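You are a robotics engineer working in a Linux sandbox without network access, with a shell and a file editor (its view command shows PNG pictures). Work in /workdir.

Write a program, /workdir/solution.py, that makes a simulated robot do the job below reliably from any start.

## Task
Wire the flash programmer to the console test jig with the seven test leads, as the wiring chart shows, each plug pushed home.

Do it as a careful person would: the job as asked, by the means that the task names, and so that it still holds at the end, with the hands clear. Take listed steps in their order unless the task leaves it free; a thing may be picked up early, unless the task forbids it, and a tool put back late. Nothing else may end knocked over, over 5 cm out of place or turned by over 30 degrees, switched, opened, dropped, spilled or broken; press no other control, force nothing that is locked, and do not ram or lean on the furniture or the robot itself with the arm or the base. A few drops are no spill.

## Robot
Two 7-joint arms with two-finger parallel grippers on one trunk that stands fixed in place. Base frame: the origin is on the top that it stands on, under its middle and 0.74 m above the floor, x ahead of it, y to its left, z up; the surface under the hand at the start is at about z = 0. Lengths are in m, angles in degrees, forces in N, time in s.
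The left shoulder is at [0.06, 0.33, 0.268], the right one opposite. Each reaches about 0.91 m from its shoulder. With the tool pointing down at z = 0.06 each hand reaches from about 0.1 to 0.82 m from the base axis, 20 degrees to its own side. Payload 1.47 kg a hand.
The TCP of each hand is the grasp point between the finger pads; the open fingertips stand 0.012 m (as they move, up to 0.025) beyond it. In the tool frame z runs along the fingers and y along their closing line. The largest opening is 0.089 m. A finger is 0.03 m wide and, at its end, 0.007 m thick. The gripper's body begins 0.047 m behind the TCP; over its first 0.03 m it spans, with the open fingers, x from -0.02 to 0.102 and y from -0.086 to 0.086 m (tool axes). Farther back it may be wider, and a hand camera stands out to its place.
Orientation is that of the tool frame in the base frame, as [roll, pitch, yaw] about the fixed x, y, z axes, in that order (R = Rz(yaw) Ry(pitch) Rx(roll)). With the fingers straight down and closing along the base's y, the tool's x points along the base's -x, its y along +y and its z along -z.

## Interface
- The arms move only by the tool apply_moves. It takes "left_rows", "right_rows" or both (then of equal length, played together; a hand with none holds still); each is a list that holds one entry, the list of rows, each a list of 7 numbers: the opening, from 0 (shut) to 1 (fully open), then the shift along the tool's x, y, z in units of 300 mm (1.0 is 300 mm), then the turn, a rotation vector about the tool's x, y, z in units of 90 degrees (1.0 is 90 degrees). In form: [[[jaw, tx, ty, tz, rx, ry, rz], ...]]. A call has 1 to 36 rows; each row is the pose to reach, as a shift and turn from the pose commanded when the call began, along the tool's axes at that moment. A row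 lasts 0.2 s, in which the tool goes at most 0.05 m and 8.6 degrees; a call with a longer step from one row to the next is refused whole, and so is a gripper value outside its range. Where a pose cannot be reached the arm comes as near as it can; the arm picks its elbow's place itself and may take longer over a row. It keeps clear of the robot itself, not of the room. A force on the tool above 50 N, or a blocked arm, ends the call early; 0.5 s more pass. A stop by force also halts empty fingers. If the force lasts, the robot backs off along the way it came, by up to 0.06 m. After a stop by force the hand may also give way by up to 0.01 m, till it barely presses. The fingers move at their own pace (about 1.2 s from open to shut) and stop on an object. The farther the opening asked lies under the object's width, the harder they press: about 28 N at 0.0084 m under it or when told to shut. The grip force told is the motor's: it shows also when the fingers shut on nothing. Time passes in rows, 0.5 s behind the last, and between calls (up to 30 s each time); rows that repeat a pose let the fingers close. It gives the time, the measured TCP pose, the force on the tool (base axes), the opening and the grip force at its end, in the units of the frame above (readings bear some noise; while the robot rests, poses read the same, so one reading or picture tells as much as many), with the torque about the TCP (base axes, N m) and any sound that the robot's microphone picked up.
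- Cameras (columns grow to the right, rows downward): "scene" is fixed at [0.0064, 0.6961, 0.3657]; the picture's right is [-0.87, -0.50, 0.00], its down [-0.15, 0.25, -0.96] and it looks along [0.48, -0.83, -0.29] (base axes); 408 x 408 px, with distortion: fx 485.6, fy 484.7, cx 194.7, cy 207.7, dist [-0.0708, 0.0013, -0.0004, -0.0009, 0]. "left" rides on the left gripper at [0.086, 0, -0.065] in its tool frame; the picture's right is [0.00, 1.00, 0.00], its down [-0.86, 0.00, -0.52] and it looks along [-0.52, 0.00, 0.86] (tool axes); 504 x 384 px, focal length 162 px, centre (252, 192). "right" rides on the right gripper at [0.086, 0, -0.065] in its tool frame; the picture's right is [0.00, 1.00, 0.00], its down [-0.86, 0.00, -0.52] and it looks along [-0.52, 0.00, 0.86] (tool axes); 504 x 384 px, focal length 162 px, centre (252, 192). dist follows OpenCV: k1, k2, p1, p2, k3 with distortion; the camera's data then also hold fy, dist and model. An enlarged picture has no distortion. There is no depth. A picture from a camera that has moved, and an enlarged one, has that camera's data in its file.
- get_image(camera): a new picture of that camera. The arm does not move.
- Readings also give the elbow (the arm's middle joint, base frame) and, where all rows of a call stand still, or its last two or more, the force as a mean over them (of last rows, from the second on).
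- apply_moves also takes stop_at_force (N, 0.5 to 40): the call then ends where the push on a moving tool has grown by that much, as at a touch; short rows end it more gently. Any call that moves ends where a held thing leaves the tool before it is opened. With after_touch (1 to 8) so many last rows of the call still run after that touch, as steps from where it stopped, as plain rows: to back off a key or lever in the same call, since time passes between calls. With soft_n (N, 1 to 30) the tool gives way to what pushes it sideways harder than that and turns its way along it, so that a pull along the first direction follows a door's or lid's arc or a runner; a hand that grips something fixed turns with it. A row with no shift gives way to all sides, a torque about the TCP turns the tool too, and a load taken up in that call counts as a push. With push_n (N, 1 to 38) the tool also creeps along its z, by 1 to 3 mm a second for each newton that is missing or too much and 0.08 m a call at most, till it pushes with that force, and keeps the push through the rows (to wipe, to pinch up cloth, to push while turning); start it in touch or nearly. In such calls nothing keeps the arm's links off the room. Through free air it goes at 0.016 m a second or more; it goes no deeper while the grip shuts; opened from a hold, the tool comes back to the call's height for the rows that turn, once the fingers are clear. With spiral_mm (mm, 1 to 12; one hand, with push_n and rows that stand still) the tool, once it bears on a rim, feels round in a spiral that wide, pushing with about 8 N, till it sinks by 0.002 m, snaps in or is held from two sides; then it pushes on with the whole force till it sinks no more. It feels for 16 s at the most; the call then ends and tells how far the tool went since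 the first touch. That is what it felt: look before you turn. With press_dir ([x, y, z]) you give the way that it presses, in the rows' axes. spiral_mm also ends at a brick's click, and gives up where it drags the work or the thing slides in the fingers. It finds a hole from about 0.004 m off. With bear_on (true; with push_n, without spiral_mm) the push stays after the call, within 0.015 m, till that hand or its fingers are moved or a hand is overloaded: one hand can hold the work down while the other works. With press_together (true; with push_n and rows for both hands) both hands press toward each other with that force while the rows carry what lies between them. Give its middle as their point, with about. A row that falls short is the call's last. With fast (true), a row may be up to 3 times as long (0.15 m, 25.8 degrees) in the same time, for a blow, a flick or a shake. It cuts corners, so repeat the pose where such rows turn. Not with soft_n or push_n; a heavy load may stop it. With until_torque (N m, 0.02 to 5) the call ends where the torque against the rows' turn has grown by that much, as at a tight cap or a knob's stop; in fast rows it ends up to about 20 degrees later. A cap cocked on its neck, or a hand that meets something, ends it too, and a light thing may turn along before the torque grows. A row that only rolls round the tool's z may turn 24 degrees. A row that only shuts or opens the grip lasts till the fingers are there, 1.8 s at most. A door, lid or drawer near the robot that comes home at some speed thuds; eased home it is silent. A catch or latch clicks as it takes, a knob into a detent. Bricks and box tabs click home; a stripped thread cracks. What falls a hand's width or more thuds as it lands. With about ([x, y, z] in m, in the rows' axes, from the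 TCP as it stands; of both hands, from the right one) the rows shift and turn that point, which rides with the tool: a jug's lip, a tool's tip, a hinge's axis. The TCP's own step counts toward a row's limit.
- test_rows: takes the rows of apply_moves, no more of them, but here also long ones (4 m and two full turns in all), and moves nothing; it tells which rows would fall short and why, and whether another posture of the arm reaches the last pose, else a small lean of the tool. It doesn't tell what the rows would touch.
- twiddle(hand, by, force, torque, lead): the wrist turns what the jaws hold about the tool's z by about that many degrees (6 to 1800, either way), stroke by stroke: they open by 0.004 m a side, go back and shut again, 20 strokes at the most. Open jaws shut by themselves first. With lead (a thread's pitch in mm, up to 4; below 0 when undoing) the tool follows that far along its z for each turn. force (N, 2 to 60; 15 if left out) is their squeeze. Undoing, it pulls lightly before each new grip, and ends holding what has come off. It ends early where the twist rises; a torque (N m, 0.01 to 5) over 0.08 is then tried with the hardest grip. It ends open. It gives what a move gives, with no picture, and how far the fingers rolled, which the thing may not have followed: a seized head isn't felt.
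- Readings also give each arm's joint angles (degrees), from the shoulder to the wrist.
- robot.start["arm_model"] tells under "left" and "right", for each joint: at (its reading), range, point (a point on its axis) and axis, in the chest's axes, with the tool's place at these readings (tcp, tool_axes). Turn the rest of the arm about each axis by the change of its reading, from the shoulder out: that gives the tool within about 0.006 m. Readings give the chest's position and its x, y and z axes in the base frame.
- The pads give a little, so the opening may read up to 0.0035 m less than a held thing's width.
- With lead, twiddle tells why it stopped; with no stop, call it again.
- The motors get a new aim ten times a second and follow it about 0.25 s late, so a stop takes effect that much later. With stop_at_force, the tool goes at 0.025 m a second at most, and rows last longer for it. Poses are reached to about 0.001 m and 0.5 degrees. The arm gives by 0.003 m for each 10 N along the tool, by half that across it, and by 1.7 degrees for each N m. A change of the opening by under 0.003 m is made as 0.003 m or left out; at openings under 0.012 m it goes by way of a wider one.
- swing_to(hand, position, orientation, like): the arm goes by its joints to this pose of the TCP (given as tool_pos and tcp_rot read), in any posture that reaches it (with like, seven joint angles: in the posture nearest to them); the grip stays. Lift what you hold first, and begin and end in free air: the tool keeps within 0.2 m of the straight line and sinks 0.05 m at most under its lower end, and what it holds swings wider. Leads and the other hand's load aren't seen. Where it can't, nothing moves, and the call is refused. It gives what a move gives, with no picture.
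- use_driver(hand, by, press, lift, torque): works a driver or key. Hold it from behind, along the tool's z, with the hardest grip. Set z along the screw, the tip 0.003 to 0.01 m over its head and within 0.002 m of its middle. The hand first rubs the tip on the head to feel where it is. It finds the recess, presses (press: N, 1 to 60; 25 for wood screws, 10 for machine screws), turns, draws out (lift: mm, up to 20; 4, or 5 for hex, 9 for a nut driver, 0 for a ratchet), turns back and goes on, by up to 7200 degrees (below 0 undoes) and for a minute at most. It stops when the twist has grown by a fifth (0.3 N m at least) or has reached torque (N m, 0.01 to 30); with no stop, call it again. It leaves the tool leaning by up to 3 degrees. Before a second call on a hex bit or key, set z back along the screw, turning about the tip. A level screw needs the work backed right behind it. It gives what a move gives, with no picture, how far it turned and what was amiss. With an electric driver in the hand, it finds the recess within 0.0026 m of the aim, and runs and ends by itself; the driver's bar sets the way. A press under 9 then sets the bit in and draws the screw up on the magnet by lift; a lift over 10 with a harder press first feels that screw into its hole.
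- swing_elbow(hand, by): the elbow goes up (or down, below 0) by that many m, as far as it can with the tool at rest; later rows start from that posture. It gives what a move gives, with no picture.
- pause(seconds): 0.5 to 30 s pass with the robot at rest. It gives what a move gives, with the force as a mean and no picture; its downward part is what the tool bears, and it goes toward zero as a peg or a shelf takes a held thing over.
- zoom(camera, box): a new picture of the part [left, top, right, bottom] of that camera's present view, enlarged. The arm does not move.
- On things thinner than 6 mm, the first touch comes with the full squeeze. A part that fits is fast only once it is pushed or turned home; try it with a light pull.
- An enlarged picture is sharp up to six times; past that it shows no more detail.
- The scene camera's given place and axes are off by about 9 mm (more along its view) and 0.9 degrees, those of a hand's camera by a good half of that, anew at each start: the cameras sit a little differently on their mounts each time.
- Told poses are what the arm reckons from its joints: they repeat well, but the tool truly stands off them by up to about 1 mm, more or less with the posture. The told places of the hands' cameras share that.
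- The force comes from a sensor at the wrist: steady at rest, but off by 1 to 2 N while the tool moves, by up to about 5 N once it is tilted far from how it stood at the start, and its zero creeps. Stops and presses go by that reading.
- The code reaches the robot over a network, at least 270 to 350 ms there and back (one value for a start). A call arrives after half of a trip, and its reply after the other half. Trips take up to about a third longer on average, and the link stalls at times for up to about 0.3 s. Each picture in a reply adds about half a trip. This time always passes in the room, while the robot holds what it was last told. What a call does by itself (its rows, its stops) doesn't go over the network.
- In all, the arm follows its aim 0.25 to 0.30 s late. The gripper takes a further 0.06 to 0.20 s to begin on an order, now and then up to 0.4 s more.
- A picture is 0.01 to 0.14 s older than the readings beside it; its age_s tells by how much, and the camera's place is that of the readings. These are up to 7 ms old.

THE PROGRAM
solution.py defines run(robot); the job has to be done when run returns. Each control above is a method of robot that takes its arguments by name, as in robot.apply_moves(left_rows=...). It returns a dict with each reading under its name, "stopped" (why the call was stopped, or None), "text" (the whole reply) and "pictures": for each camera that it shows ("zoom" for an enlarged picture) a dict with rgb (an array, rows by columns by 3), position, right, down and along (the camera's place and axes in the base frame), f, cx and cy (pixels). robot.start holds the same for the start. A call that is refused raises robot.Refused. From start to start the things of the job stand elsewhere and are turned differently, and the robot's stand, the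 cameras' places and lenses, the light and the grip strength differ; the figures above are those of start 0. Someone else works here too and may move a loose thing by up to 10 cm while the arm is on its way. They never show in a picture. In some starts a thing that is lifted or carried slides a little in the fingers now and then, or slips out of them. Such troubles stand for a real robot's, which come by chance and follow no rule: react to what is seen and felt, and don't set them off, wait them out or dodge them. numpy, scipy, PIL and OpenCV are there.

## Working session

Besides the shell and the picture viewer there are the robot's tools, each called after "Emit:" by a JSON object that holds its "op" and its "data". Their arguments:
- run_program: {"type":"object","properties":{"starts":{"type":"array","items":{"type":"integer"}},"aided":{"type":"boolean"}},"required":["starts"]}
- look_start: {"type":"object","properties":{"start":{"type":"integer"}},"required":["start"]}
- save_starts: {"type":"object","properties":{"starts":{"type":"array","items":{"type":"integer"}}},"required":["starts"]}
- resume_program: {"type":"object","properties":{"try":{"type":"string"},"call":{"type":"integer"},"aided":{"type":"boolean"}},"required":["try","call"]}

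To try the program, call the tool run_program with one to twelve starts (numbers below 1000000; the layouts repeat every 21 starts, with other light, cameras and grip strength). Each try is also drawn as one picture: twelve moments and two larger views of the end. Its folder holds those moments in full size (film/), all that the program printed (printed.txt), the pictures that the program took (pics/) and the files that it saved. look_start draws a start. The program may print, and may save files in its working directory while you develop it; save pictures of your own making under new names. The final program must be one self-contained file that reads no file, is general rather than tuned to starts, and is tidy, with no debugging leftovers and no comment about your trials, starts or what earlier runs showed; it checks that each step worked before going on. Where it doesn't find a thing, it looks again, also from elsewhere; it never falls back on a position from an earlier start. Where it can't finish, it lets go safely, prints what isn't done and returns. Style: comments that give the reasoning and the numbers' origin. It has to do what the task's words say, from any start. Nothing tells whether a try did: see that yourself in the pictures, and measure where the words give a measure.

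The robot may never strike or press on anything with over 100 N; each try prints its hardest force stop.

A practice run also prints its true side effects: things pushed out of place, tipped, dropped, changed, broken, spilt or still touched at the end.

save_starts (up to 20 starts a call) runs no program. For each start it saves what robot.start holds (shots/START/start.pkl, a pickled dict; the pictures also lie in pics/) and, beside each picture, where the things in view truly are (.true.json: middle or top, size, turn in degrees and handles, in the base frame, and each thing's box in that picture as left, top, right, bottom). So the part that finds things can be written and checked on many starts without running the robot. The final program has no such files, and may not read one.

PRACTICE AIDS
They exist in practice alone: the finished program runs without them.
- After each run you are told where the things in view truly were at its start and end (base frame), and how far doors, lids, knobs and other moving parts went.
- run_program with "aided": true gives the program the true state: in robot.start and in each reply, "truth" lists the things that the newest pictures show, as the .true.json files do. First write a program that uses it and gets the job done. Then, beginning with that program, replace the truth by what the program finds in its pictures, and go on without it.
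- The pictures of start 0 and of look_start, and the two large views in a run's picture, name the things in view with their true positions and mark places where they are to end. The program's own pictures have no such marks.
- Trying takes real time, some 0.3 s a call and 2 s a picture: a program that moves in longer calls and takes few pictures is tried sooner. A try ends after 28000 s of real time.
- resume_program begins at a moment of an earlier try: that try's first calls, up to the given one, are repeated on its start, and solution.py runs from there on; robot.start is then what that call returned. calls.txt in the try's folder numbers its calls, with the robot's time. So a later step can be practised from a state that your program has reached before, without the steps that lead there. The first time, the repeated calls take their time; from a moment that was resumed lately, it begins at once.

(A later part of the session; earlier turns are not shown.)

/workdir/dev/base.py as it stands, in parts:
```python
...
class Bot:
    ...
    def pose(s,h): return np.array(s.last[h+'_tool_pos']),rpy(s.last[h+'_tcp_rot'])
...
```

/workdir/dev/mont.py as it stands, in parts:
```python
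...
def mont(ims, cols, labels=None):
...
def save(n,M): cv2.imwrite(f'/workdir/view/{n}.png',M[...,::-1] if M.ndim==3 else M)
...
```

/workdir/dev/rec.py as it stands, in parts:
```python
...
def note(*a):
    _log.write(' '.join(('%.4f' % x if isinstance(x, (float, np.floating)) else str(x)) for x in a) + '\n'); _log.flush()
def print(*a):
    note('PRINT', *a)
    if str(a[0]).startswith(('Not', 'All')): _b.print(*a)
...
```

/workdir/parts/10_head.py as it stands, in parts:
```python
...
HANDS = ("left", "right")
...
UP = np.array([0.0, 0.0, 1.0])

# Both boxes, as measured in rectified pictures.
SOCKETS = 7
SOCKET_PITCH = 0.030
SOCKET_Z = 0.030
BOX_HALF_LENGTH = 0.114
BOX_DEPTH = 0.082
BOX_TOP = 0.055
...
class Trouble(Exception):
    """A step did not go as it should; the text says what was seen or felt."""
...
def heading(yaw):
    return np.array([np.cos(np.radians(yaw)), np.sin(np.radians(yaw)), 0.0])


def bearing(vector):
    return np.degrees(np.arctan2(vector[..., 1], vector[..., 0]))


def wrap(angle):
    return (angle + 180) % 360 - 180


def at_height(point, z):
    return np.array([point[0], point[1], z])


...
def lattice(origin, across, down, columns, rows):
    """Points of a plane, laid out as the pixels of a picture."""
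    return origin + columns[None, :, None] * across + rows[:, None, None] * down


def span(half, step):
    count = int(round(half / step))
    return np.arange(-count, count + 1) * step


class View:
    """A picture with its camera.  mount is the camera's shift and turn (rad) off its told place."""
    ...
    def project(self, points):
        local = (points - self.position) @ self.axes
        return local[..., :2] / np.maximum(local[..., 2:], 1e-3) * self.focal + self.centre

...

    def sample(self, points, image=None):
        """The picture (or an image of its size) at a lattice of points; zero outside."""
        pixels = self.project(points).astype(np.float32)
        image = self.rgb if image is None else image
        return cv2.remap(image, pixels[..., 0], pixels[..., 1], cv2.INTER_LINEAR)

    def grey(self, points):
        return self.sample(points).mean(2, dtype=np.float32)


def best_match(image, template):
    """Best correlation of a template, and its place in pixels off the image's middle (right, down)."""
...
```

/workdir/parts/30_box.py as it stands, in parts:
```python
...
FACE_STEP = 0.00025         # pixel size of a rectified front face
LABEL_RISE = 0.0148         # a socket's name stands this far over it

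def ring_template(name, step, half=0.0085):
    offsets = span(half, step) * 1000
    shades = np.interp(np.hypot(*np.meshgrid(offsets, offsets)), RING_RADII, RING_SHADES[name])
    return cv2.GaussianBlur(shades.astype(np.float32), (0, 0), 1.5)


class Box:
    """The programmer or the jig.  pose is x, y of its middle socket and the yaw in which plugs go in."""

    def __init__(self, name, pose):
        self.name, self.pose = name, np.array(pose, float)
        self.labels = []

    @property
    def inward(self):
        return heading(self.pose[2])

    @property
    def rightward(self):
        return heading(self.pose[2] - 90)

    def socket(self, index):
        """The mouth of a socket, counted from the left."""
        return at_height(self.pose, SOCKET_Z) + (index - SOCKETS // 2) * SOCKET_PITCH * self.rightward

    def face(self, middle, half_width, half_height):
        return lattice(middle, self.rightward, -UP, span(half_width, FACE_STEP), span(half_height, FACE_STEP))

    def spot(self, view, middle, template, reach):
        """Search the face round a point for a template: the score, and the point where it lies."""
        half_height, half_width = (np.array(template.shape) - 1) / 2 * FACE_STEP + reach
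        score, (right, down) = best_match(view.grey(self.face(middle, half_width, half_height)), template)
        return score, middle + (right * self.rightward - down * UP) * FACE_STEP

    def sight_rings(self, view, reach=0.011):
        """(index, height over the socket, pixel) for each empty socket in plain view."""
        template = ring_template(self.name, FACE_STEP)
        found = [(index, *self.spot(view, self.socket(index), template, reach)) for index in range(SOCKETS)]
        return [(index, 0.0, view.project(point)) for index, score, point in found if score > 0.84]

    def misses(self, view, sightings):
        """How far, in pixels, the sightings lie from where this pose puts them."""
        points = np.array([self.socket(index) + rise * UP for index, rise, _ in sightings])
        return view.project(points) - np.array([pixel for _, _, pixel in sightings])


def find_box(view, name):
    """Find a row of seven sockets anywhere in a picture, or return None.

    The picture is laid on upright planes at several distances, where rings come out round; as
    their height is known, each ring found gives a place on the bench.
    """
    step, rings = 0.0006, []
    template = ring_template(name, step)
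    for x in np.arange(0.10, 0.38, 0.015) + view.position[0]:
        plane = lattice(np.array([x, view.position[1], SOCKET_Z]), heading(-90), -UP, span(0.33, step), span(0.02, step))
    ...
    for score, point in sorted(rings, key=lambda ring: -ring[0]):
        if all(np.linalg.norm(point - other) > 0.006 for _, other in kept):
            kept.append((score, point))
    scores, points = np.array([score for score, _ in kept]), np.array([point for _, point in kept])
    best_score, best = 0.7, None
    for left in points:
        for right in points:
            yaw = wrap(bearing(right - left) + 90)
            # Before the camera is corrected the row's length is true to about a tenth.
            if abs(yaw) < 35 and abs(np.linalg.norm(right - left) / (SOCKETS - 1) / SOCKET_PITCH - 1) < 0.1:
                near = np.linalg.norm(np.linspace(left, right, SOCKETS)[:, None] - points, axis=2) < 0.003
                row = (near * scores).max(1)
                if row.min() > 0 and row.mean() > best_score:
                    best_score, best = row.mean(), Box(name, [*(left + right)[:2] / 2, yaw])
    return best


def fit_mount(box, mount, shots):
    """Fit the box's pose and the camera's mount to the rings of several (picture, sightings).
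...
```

```bash
cd /workdir && python - <<'E'
import re
s=open('parts/10_head.py').read()
s=s.replace('''        """The picture (or an image of its size) at a lattice of points; zero outside."""
        pixels = self.project(points).astype(np.float32)
        image = self.rgb if image is None else image
        return cv2.remap(image, pixels[..., 0], pixels[..., 1], cv2.INTER_LINEAR)
''','''        """The picture's colours at a lattice of points."""
        pixels = self.project(points).astype(np.float32)
        return cv2.remap(self.rgb, pixels, None, cv2.INTER_LINEAR, borderMode=cv2.BORDER_REFLECT)

    def shows(self, points):
        pixels = self.project(points)
        return ((pixels >= 0) & (pixels < self.rgb.shape[1::-1])).all(-1)
''').replace("def sample(self, points, image=None):","def sample(self, points):")
s=s.replace("return self.sample(points).mean(2, dtype=np.float32)","return self.sample(points).mean(2, dtype=np.float32) * self.shows(points)")
s=s.replace('''# Both boxes, as measured''','''# Hues of the coloured leads, once a picture is balanced on the grey bench.
HUES = {"red": 1, "orange": 20, "yellow": 45, "green": 128, "blue": 225}
COLOURS = (*HUES, "black", "white")

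# Both boxes, as measured''')
open('parts/10_head.py','w').write(s)

s=open('parts/30_box.py').read()
a=s.index('class Box:'); b=s.index('def find_box')
s=s[:a]+'''class Box:
    """The programmer or the jig.  pose is x, y of its middle socket and the yaw in which plugs go in."""

    def __init__(self, name, pose):
        self.name, self.pose = name, np.array(pose, float)
        self.labels, self.top = [], None

    @property
    def yaw(self):
        return self.pose[2]

    @property
    def inward(self):
        return heading(self.yaw)

    @property
    def rightward(self):
        return heading(self.yaw - 90)

    def socket(self, index):
        """The mouth of a socket, counted from the left."""
        return at_height(self.pose, SOCKET_Z) + (index - SOCKETS // 2) * SOCKET_PITCH * self.rightward

    def distance(self, points):
        """From points to the box, as seen from above."""
        offsets = points - at_height(self.pose, 0) - self.inward * BOX_DEPTH / 2
        return np.hypot(np.maximum(np.abs(offsets @ self.inward) - BOX_DEPTH / 2, 0),
                        np.maximum(np.abs(offsets @ self.rightward) - BOX_HALF_LENGTH, 0))

    def face(self, middle, half_width, half_height):
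        return lattice(middle, self.rightward, -UP, span(half_width, FACE_STEP), span(half_height, FACE_STEP))

    def top_strip(self, margin=0.0):
        """The front of the top, which repeats the sockets' names in large letters."""
        return lattice(at_height(self.pose, BOX_TOP) + 0.012 * self.inward, self.rightward, -self.inward,
                       span(BOX_HALF_LENGTH + margin, TOP_STEP), span(0.012 + margin, TOP_STEP))

    def memorise(self, views):
        """Keep the looks of the lettering.  Plugs never hide it, so the box can be found again by it."""
        def merged(points):
            patches = [view.grey(points) for view in views if view.shows(points).all()]
            # Leaning to the brighter pictures drops the black fingers, which hide a part in some.
            return np.percentile([patch / np.median(patch) for patch in patches], 70, axis=0).astype(np.float32)

        self.labels = [merged(self.face(self.socket(index) + LABEL_RISE * UP, 0.013, 0.006))
                       for index in range(SOCKETS)]
        self.top = merged(self.top_strip())

    def spot(self, view, middle, template, reach):
        """Search the face round a point for a template: the score, and the point where it lies."""
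        half_height, half_width = (np.array(template.shape) - 1) / 2 * FACE_STEP + reach
        score, (right, down) = best_match(view.grey(self.face(middle, half_width, half_height)), template)
        return score, middle + (right * self.rightward - down * UP) * FACE_STEP

    def sight(self, view, templates, rise, reach=0.012):
        """(socket, height over it, pixel) for each socket whose template is in plain view."""
        found = [(index, *self.spot(view, self.socket(index) + rise * UP, template, reach))
                 for index, template in enumerate(templates)]
        return [(index, rise, view.project(point)) for index, score, point in found if score > 0.8]

    def sight_rings(self, view, reach=0.012):
        return self.sight(view, [ring_template(self.name, FACE_STEP)] * SOCKETS, 0.0, reach)

    def misses(self, view, sightings):
        """How far, in pixels, the sightings lie from where this pose puts them."""
        points = np.array([self.socket(index) + rise * UP for index, rise, _ in sightings])
        return view.project(points) - np.array([pixel for _, _, pixel in sightings])

    def follow(self, view):
        """Find the box again, roughly, in a view from high up; it may have been moved by a hand's width."""
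        def lettering(image):
            return cv2.GaussianBlur(image, (0, 0), 1) - cv2.GaussianBlur(image, (0, 0), 5)

        found = []
        for turn in np.arange(-30, 31, 1.5):
            trial = Box(self.name, self.pose + [0, 0, turn])
            score, (right, down) = best_match(lettering(view.grey(trial.top_strip(0.13))), lettering(self.top)[3:-3])
            trial.pose[:2] += (right * trial.rightward - down * trial.inward)[:2] * TOP_STEP
            found.append((score, trial))
        score, best = max(found, key=lambda entry: entry[0])
        # Small differences are left to the close views, which are the more exact.
        if score > 0.5 and max(np.linalg.norm(best.socket(end) - self.socket(end)) for end in (0, SOCKETS - 1)) > 0.008:
            self.pose = best.pose
        note('follow', self.name, score, best.pose - self.pose)

    def refine(self, view):
        """Fit the pose to the names over the sockets in a close view."""
        sightings = self.sight(view, self.labels, LABEL_RISE)
        while len(sightings) >= 3:
            fit = least_squares(lambda pose: Box(self.name, pose).misses(view, sightings).ravel(), self.pose,
                                x_scale=[1e-3, 1e-3, 0.3])
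            misses = np.linalg.norm(fit.fun.reshape(-1, 2), axis=1)
            note('refine', self.name, fit.x, fit.x - self.pose, misses)
            if misses.max() < 2.5:
                self.pose = fit.x
                return
            del sightings[misses.argmax()]
        raise Trouble(f"the {self.name} is not where it was")


'''+s[b:]
s=s.replace('"""Find a row of seven sockets anywhere in a picture, or return None.','"""Find a row of seven sockets anywhere in a picture: the box, and the sightings of its rings.')
s=s.replace("is true to about a tenth.","may be off by a tenth and more.").replace("SOCKET_PITCH - 1) < 0.1:","SOCKET_PITCH - 1) < 0.15:")
s=s.replace('''                    best_score, best = row.mean(), Box(name, [*(left + right)[:2] / 2, yaw])
    return best
''','''                    best_score, best = row.mean(), points[(near * scores).argmax(1)]
    if best is None:
        raise Trouble(f"the {name} was not found")
    box = Box(name, [*best.mean(0)[:2], wrap(bearing(best[-1] - best[0]) + 90)])
    return box, [(index, 0.0, pixel) for index, pixel in enumerate(view.project(best))]
''')
s=s.replace("LABEL_RISE = 0.0148 ","TOP_STEP = 0.001            # and of a rectified top\nLABEL_RISE = 0.0148 ")
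open('parts/30_box.py','w').write(s)
E
cat > parts/40_chart.py <<'E'

# ---------------------------------------------------------------- chart

def nearest_hue(hue):
    """For each pixel the index of the nearest of the leads' hues."""
    return np.argmin([np.abs(wrap(hue - known)) for known in HUES.values()], axis=0)


def find_bars(rgb):
    """The two ends, in pixels, of each coloured bar of the chart."""
    paper = np.median(rgb[rgb.min(2) > np.percentile(rgb.min(2), 60)], axis=0)
    hue, saturation, value = cv2.split(cv2.cvtColor((rgb / paper).astype(np.float32), cv2.COLOR_RGB2HSV))
    bars = {}
    for index, colour in enumerate(HUES):
        mask = (nearest_hue(hue) == index) & (saturation > 0.35) & (value > 0.25)
        mask = ndimage.binary_closing(ndimage.binary_opening(mask, np.ones((5, 5))), np.ones((1, 121)))
        blobs, count = ndimage.label(mask)
        if not count:
            raise Trouble(f"the chart's {colour} bar was not found")
        rows, columns = np.nonzero(blobs == np.bincount(blobs.ravel())[1:].argmax() + 1)
        line = np.polyfit(columns, rows, 1)
        # The hand cameras see the chart upside down, so its left end has the larger column.
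        bars[colour] = np.array([[column, np.polyval(line, column)] for column in (columns.max(), columns.min())])
    return bars


def word_shape(ink):
    """A word (bright on dark), cut to its outline and scaled to one size for comparing."""
    ink = ink - np.median(ink)
    blobs, _ = ndimage.label(ink > 0.45 * np.percentile(ink, 99.5))
    rim = np.r_[0, blobs[0], blobs[-1], blobs[:, 0], blobs[:, -1]]
    rows, columns = np.nonzero(~np.isin(blobs, rim))
    if len(rows) < 20:
        return np.zeros(40 * 20)
    shape = cv2.resize(ink[rows.min():rows.max() + 1, columns.min():columns.max() + 1], (40, 20))
    shape = cv2.GaussianBlur(shape, (0, 0), 1.2).ravel()
    return (shape - shape.mean()) / np.linalg.norm(shape - shape.mean())


def read_chart(view, boxes):
    """The wiring, as {colour: {hand: socket}}.

    Each row of the chart has a socket's name, a bar in the lead's colour and a socket's number.
    The words are read by comparing them with those on the boxes, which are in the same type.
    """
    bars = find_bars(view.rgb)
    order = sorted(bars, key=lambda colour: -bars[colour][:, 1].mean())
    gaps = -np.diff([bars[colour][:, 1].mean() for colour in order])
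    slots = np.r_[0, np.cumsum(np.round(gaps / max(gaps.min(), 1)))].astype(int)
    # Chart coordinates: a bar runs from 0 to 1, and rows lie 1 apart.
    to_picture, _ = cv2.findHomography(np.array([[end, slot] for slot in slots for end in (0.0, 1.0)]),
                                       np.vstack([bars[colour] for colour in order]))

    def cell(slot, left, right):
        points = np.dstack(np.meshgrid(np.arange(left, right, 0.003), slot + span(0.5, 0.025)))
        pixels = cv2.perspectiveTransform(points, to_picture).astype(np.float32)
        return cv2.remap(view.rgb, pixels, None, cv2.INTER_LINEAR, borderMode=cv2.BORDER_REPLICATE).mean(2)

    columns = {"left": (-0.34, -0.02), "right": (1.04, 1.26)}
    names = {hand: np.array([word_shape(label if box.name == "programmer" else -label) for label in box.labels])
             for hand, box in boxes.items()}
    best_fit, wiring = 0.6, None
    # The black and the white row may lie above, between or below the coloured ones.
    for first in range(slots[-1] - SOCKETS + 1, 1):
        rows = range(first, first + SOCKETS)
        plain = sorted(set(rows) - set(slots), key=lambda slot: np.median(cell(slot, 0, 1)[12:-12]))
        colours = dict(zip([*slots, *plain], [*order, "black", "white"]))
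        sockets, fit = {}, 1.0
        for hand in HANDS:
            likeness = np.array([word_shape(-cell(slot, *columns[hand])) for slot in rows]) @ names[hand].T
            pairs = linear_sum_assignment(likeness, maximize=True)
            sockets[hand], fit = pairs[1], min(fit, likeness[pairs].min())
            note('chart', first, hand, likeness[pairs], np.sort(likeness, 1)[:, -2])
        if fit > best_fit:
            best_fit = fit
            wiring = {colours[slot]: {hand: int(sockets[hand][slot - first]) for hand in HANDS} for slot in rows}
    if wiring is None:
        raise Trouble("the chart could not be read")
    return wiring

E
cat > dev/e2.py <<'E'
from dev.h import *
runs=[r[5:] for r in sorted(glob.glob('runs/009*')) if cal(r[5:])]
ims=[]
for r in runs:
    boxes={};M={}
    for h,name,k0 in (('right','jig',0),('left','programmer',5)):
        mount=np.zeros(6); v=View(P(r,k0),mount); box,s=find_box(v,name); shots=[(v.picture,s)]
        box.pose,mount,sc=fit_mount(box,mount,shots)
        for k in range(k0+1,k0+5):
            v=View(P(r,k),mount); shots.append((v.picture,box.sight_rings(v))); box.pose,mount,sc=fit_mount(box,mount,shots)
        box.memorise([View(p,mount) for p,_ in shots]); boxes[h]=box; M[h]=mount
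        print(r,h,[len(s) for _,s in shots],box.pose,mount,sc)
        box.follow(View(P(r,11 if h=='left' else 12),mount))
        im=np.vstack([np.hstack(box.labels),cv2.resize(box.top,(105*7,75))]); ims.append(np.dstack([np.clip(im*(60 if h=='left' else 200),0,255).astype(np.uint8)]*3))
    pickle.dump((M,{h:(b.pose,b.labels,b.top) for h,b in boxes.items()}),open(f'runs/{r}/cal.pkl','wb'))
    try: print(read_chart(View(P(r,10),M['left']),boxes))
    except Trouble as e: print(e)
save('a',mont(ims,2))
E
NOTE=1 python dev/e2.py 2>&1 | grep -v "^chart -2\|^chart 0" | cut -c1-260
```

```text
009_start10 right [7, 7, 7, 7, 7] [ 0.4329 -0.1993 -1.5108] [ 0.0019 -0.0043 -0.011  -0.001  -0.0115 -0.0135] 0.13520304486658516
follow jig 0.7389597296714783 [ 0.0012 -0.0003  0.    ]
009_start10 left [7, 7, 7, 6, 7] [ 0.4545  0.0546 -0.2335] [-0.0022  0.0023  0.0095  0.0055  0.0031 -0.002 ] 0.1927874415115559
follow programmer 1.0 [0. 0. 0.]
chart -1 left [0.7935 0.8774 0.8792 0.897  0.7505 0.8748 0.8962] [0.2822 0.1482 0.361  0.2805 0.3314 0.408  0.2079]
chart -1 right [0.9103 0.9288 0.9455 0.9203 0.8964 0.943  0.8286] [0.5611 0.4119 0.5338 0.4916 0.6116 0.2535 0.6704]
{'black': {'left': 0, 'right': 2}, 'red': {'left': 1, 'right': 0}, 'orange': {'left': 2, 'right': 4}, 'yellow': {'left': 3, 'right': 1}, 'green': {'left': 4, 'right': 6}, 'blue': {'left': 5, 'right': 3}, 'white': {'left': 6, 'right': 5}}
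009_start12 right [7, 7, 7, 7, 7] [ 0.427  -0.1944 -5.7667] [ 0.0052  0.0022 -0.0076 -0.0109  0.0083  0.0021] 0.2419179270246099
follow jig 0.7534582018852234 [0.0018 0.0002 0.    ]
009_start12 left [7, 7, 7, 6, 7] [0.4547 0.0554 0.1667] [ 0.0029  0.001  -0.0096  0.0029  0.0001  0.0033] 0.1790290839081887
follow programmer 1.0 [0. 0. 0.]
chart -1 left [0.8801 0.8884 0.9072 0.9332 0.8934 0.8822 0.8834] [0.2793 0.1616 0.3821 0.278  0.4003 0.4066 0.2405]
chart -1 right [0.9083 0.9068 0.9167 0.9433 0.9164 0.8683 0.8577] [0.5498 0.311  0.5645 0.521  0.6087 0.3375 0.5724]
{'black': {'left': 0, 'right': 2}, 'red': {'left': 1, 'right': 0}, 'orange': {'left': 2, 'right': 4}, 'yellow': {'left': 3, 'right': 1}, 'green': {'left': 4, 'right': 6}, 'blue': {'left': 5, 'right': 3}, 'white': {'left': 6, 'right': 5}}
009_start14 right [7, 7, 7, 6, 7] [ 0.3792 -0.1996  0.4399] [ 0.0027  0.0035  0.0099 -0.0045 -0.0038  0.0031] 0.22971009147677612
follow jig 0.7692615389823914 [0.0012 0.0008 0.    ]
009_start14 left [7, 7, 7, 7, 7] [0.4043 0.0552 0.0602] [ 0.0008  0.0056  0.0015 -0.0093  0.0053 -0.0005] 4.505934423034583
follow programmer 0.9640450477600098 [0.0019 0.0001 0.    ]
chart -1 left [0.8416 0.8667 0.8101 0.9126 0.828  0.8737 0.8637] [0.3411 0.1431 0.3407 0.2552 0.2693 0.3662 0.1932]
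chart -1 right [0.9428 0.9535 0.8988 0.9288 0.961  0.9625 0.9369] [0.4634 0.2916 0.6988 0.5738 0.5121 0.1901 0.6988]
{'black': {'left': 0, 'right': 2}, 'red': {'left': 1, 'right': 0}, 'orange': {'left': 2, 'right': 4}, 'yellow': {'left': 3, 'right': 1}, 'green': {'left': 4, 'right': 6}, 'blue': {'left': 5, 'right': 3}, 'white': {'left': 6, 'right': 5}}
009_start16 right [7, 7, 7, 7, 7] [ 0.4546 -0.1146  0.1495] [ 0.0009 -0.0013 -0.001   0.0014 -0.0087 -0.0153] 0.21695143553022506
follow jig 1.0 [0. 0. 0.]
009_start16 left [7, 7, 7, 7, 7] [ 0.4547  0.1553 -0.1494] [ 0.0012 -0.0014 -0.0002  0.0082 -0.0027 -0.0009] 0.20796153066897533
follow programmer 1.0 [0. 0. 0.]
chart -1 left [0.7421 0.7968 0.7548 0.8839 0.6337 0.8472 0.8577] [0.2166 0.1599 0.3081 0.2812 0.2549 0.3773 0.1601]
chart -1 right [0.9639 0.9873 0.9834 0.9761 0.9906 0.9778 0.969 ] [0.6052 0.3142 0.759  0.5611 0.5032 0.1694 0.7468]
{'black': {'left': 0, 'right': 2}, 'red': {'left': 1, 'right': 0}, 'orange': {'left': 2, 'right': 4}, 'yellow': {'left': 3, 'right': 1}, 'green': {'left': 4, 'right': 6}, 'blue': {'left': 5, 'right': 3}, 'white': {'left': 6, 'right': 5}}
009_start19 right [7, 7, 7, 7, 7] [ 0.4301 -0.0943 -4.9019] [-0.0046 -0.003  -0.0101 -0.0108  0.0151  0.004 ] 0.42478149071571497
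follow jig 0.695174515247345 [0.0006 0.0004 0.    ]
009_start19 left [7, 7, 7, 7, 7] [ 0.4548  0.155  -0.0317] [ 0.0058  0.0026 -0.0111  0.0105  0.0016 -0.0022] 0.10533091941537134
follow programmer 1.0 [0. 0. 0.]
chart -1 left [0.7599 0.8709 0.7767 0.885  0.7091 0.853  0.892 ] [0.2455 0.1468 0.2984 0.2933 0.3375 0.3137 0.2043]
chart -1 right [0.9447 0.933  0.9397 0.9534 0.9506 0.9657 0.9558] [0.4454 0.3625 0.653  0.5838 0.5451 0.2556 0.6391]
{'black': {'left': 0, 'right': 2}, 'red': {'left': 1, 'right': 0}, 'orange': {'left': 2, 'right': 4}, 'yellow': {'left': 3, 'right': 1}, 'green': {'left': 4, 'right': 6}, 'blue': {'left': 5, 'right': 3}, 'white': {'left': 6, 'right': 5}}
009_start20 right [7, 7, 7, 6, 7] [ 0.3855 -0.1635  8.3297] [ 0.0019 -0.0019  0.0051 -0.0097 -0.0078  0.001 ] 0.23584852617975033
follow jig 0.8525580763816833 [0.0008 0.0008 0.    ]
009_start20 left [7, 7, 7, 7, 7] [ 0.4041  0.1051 -0.3413] [ 0.0028 -0.0039  0.0014  0.001   0.0054 -0.005 ] 0.2338279983722902
follow programmer 0.93902188539505 [0.0008 0.0006 0.    ]
chart -1 left [0.8457 0.897  0.8177 0.8951 0.8734 0.8708 0.9098] [0.2845 0.1358 0.3705 0.272  0.2849 0.4161 0.2226]
chart -1 right [0.9511 0.9489 0.844  0.9431 0.9328 0.9433 0.9022] [0.5297 0.3344 0.6026 0.5389 0.5172 0.2863 0.6326]
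{'black': {'left': 0, 'right': 2}, 'red': {'left': 1, 'right': 0}, 'orange': {'left': 2, 'right': 4}, 'yellow': {'left': 3, 'right': 1}, 'green': {'left': 4, 'right': 6}, 'blue': {'left': 5, 'right': 3}, 'white': {'left': 6, 'right': 5}}
009_start3 right [7, 7, 7, 7, 7] [ 0.3789 -0.1502 -5.9472] [-0.0031  0.0002 -0.0048 -0.0018 -0.0066  0.0016] 0.15766615286166402
follow jig 0.7906214594841003 [ 0.0002 -0.0004  0.    ]
009_start3 left [7, 7, 7, 7, 7] [0.4043 0.1052 0.3581] [ 0.0026 -0.0027  0.0014  0.0075 -0.0027 -0.0007] 0.2010717173508273
follow programmer 0.9234351515769958 [0.0014 0.0003 0.    ]
chart -1 left [0.8315 0.9096 0.9612 0.9373 0.916  0.942  0.9457] [0.3951 0.1606 0.3738 0.3141 0.3737 0.3807 0.2696]
chart -1 right [0.9608 0.9663 0.9677 0.9704 0.981  0.9732 0.9315] [0.6128 0.2633 0.7829 0.576  0.5249 0.1603 0.6624]
{'black': {'left': 0, 'right': 2}, 'red': {'left': 1, 'right': 0}, 'orange': {'left': 2, 'right': 4}, 'yellow': {'left': 3, 'right': 1}, 'green': {'left': 4, 'right': 6}, 'blue': {'left': 5, 'right': 3}, 'white': {'left': 6, 'right': 5}}
009_start6 right [7, 7, 7, 7, 7] [ 0.3742 -0.1184 -2.7023] [-0.0007  0.0036 -0.0078 -0.0044 -0.004  -0.0006] 0.1827650396070251
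follow jig 0.7648941278457642 [ 0.0014 -0.0004  0.    ]
009_start6 left [7, 6, 7, 6, 7] [ 0.4051  0.1546 -0.264 ] [-0.0009  0.0029  0.0072  0.0014 -0.0046 -0.0068] 0.11842891160034599
follow programmer 0.9461280703544617 [ 0.0007 -0.0001  0.    ]
chart -1 left [0.7058 0.8323 0.7918 0.9003 0.8041 0.8471 0.881 ] [0.2354 0.1827 0.3274 0.293  0.3322 0.3846 0.2615]
chart -1 right [0.9508 0.9881 0.9844 0.9745 0.9794 0.9429 0.9683] [0.5478 0.3346 0.6613 0.5766 0.548  0.2045 0.6854]
{'black': {'left': 0, 'right': 2}, 'red': {'left': 1, 'right': 0}, 'orange': {'left': 2, 'right': 4}, 'yellow': {'left': 3, 'right': 1}, 'green': {'left': 4, 'right': 6}, 'blue': {'left': 5, 'right': 3}, 'white': {'left': 6, 'right': 5}}
009_start7 right [7, 7, 7, 6, 7] [ 0.4292 -0.112   4.6378] [ 0.0015 -0.0002 -0.0005 -0.0004  0.0073  0.003 ] 0.13649734740856653
follow jig 0.824700117111206 [0.0014 0.0002 0.    ]
009_start7 left [7, 7, 7, 7, 7] [0.4553 0.155  0.2042] [ 0.0023 -0.0002  0.0044  0.0002  0.0067  0.0021] 0.16951908490946332
follow programmer 1.0 [0. 0. 0.]
chart -1 left [0.7998 0.8575 0.8599 0.9345 0.7961 0.9281 0.898 ] [0.3731 0.1415 0.3722 0.2726 0.311  0.3552 0.2426]
chart -1 right [0.9428 0.9711 0.883  0.957  0.9613 0.9223 0.9274] [0.5829 0.3036 0.6807 0.5681 0.5564 0.2731 0.6822]
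{'black': {'left': 0, 'right': 2}, 'red': {'left': 1, 'right': 0}, 'orange': {'left': 2, 'right': 4}, 'yellow': {'left': 3, 'right': 1}, 'green': {'left': 4, 'right': 6}, 'blue': {'left': 5, 'right': 3}, 'white': {'left': 6, 'right': 5}}
009_start8 right [7, 7, 7, 7, 7] [ 0.3875 -0.051  -6.777 ] [-0.0072 -0.0003 -0.0041 -0.005  -0.0065 -0.011 ] 0.22331130949543487
follow jig 0.6564826369285583 [0.0012 0.0003 0.    ]
009_start8 left [7, 7, 7, 7, 7] [0.4042 0.2057 0.0678] [ 0.0007  0.0068 -0.0053 -0.0019  0.0022 -0.0078] 0.16554209396684708
follow programmer 0.9557775259017944 [0.0009 0.0003 0.    ]
chart -1 left [0.8381 0.9191 0.8096 0.9068 0.8697 0.8875 0.8741] [0.2643 0.1562 0.3391 0.2522 0.3049 0.377  0.209 ]
chart -1 right [0.9673 0.9714 0.9394 0.9241 0.9408 0.9297 0.9682] [0.4805 0.2878 0.6906 0.5434 0.5497 0.1578 0.6913]
{'black': {'left': 0, 'right': 2}, 'red': {'left': 1, 'right': 0}, 'orange': {'left': 2, 'right': 4}, 'yellow': {'left': 3, 'right': 1}, 'green': {'left': 4, 'right': 6}, 'blue': {'left': 5, 'right': 3}, 'white': {'left': 6, 'right': 5}}
009_start9 right [7, 7, 7, 7, 7] [ 0.4408 -0.121  -0.2059] [-0.0038  0.004   0.0004 -0.0073 -0.0018  0.0016] 0.1703111248043644
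follow jig 0.6856558322906494 [ 0.0009 -0.0005  0.    ]
009_start9 left [7, 7, 7, 7, 7] [0.4546 0.1549 0.1937] [-0.0023 -0.0011 -0.0059  0.0038  0.0002  0.0029] 0.20778394507891423
follow programmer 1.0 [0. 0. 0.]
chart -1 left [0.8162 0.8456 0.7796 0.8741 0.8283 0.8353 0.9027] [0.2544 0.1613 0.3245 0.2581 0.3702 0.3714 0.219 ]
chart -1 right [0.9571 0.9663 0.9284 0.9409 0.9648 0.7578 0.9056] [0.5313 0.316  0.6012 0.5586 0.5631 0.3007 0.6867]
{'black': {'left': 0, 'right': 2}, 'red': {'left': 1, 'right': 0}, 'orange': {'left': 2, 'right': 4}, 'yellow': {'left': 3, 'right': 1}, 'green': {'left': 4, 'right': 6}, 'blue': {'left': 5, 'right': 3}, 'white': {'left': 6, 'right': 5}}
```

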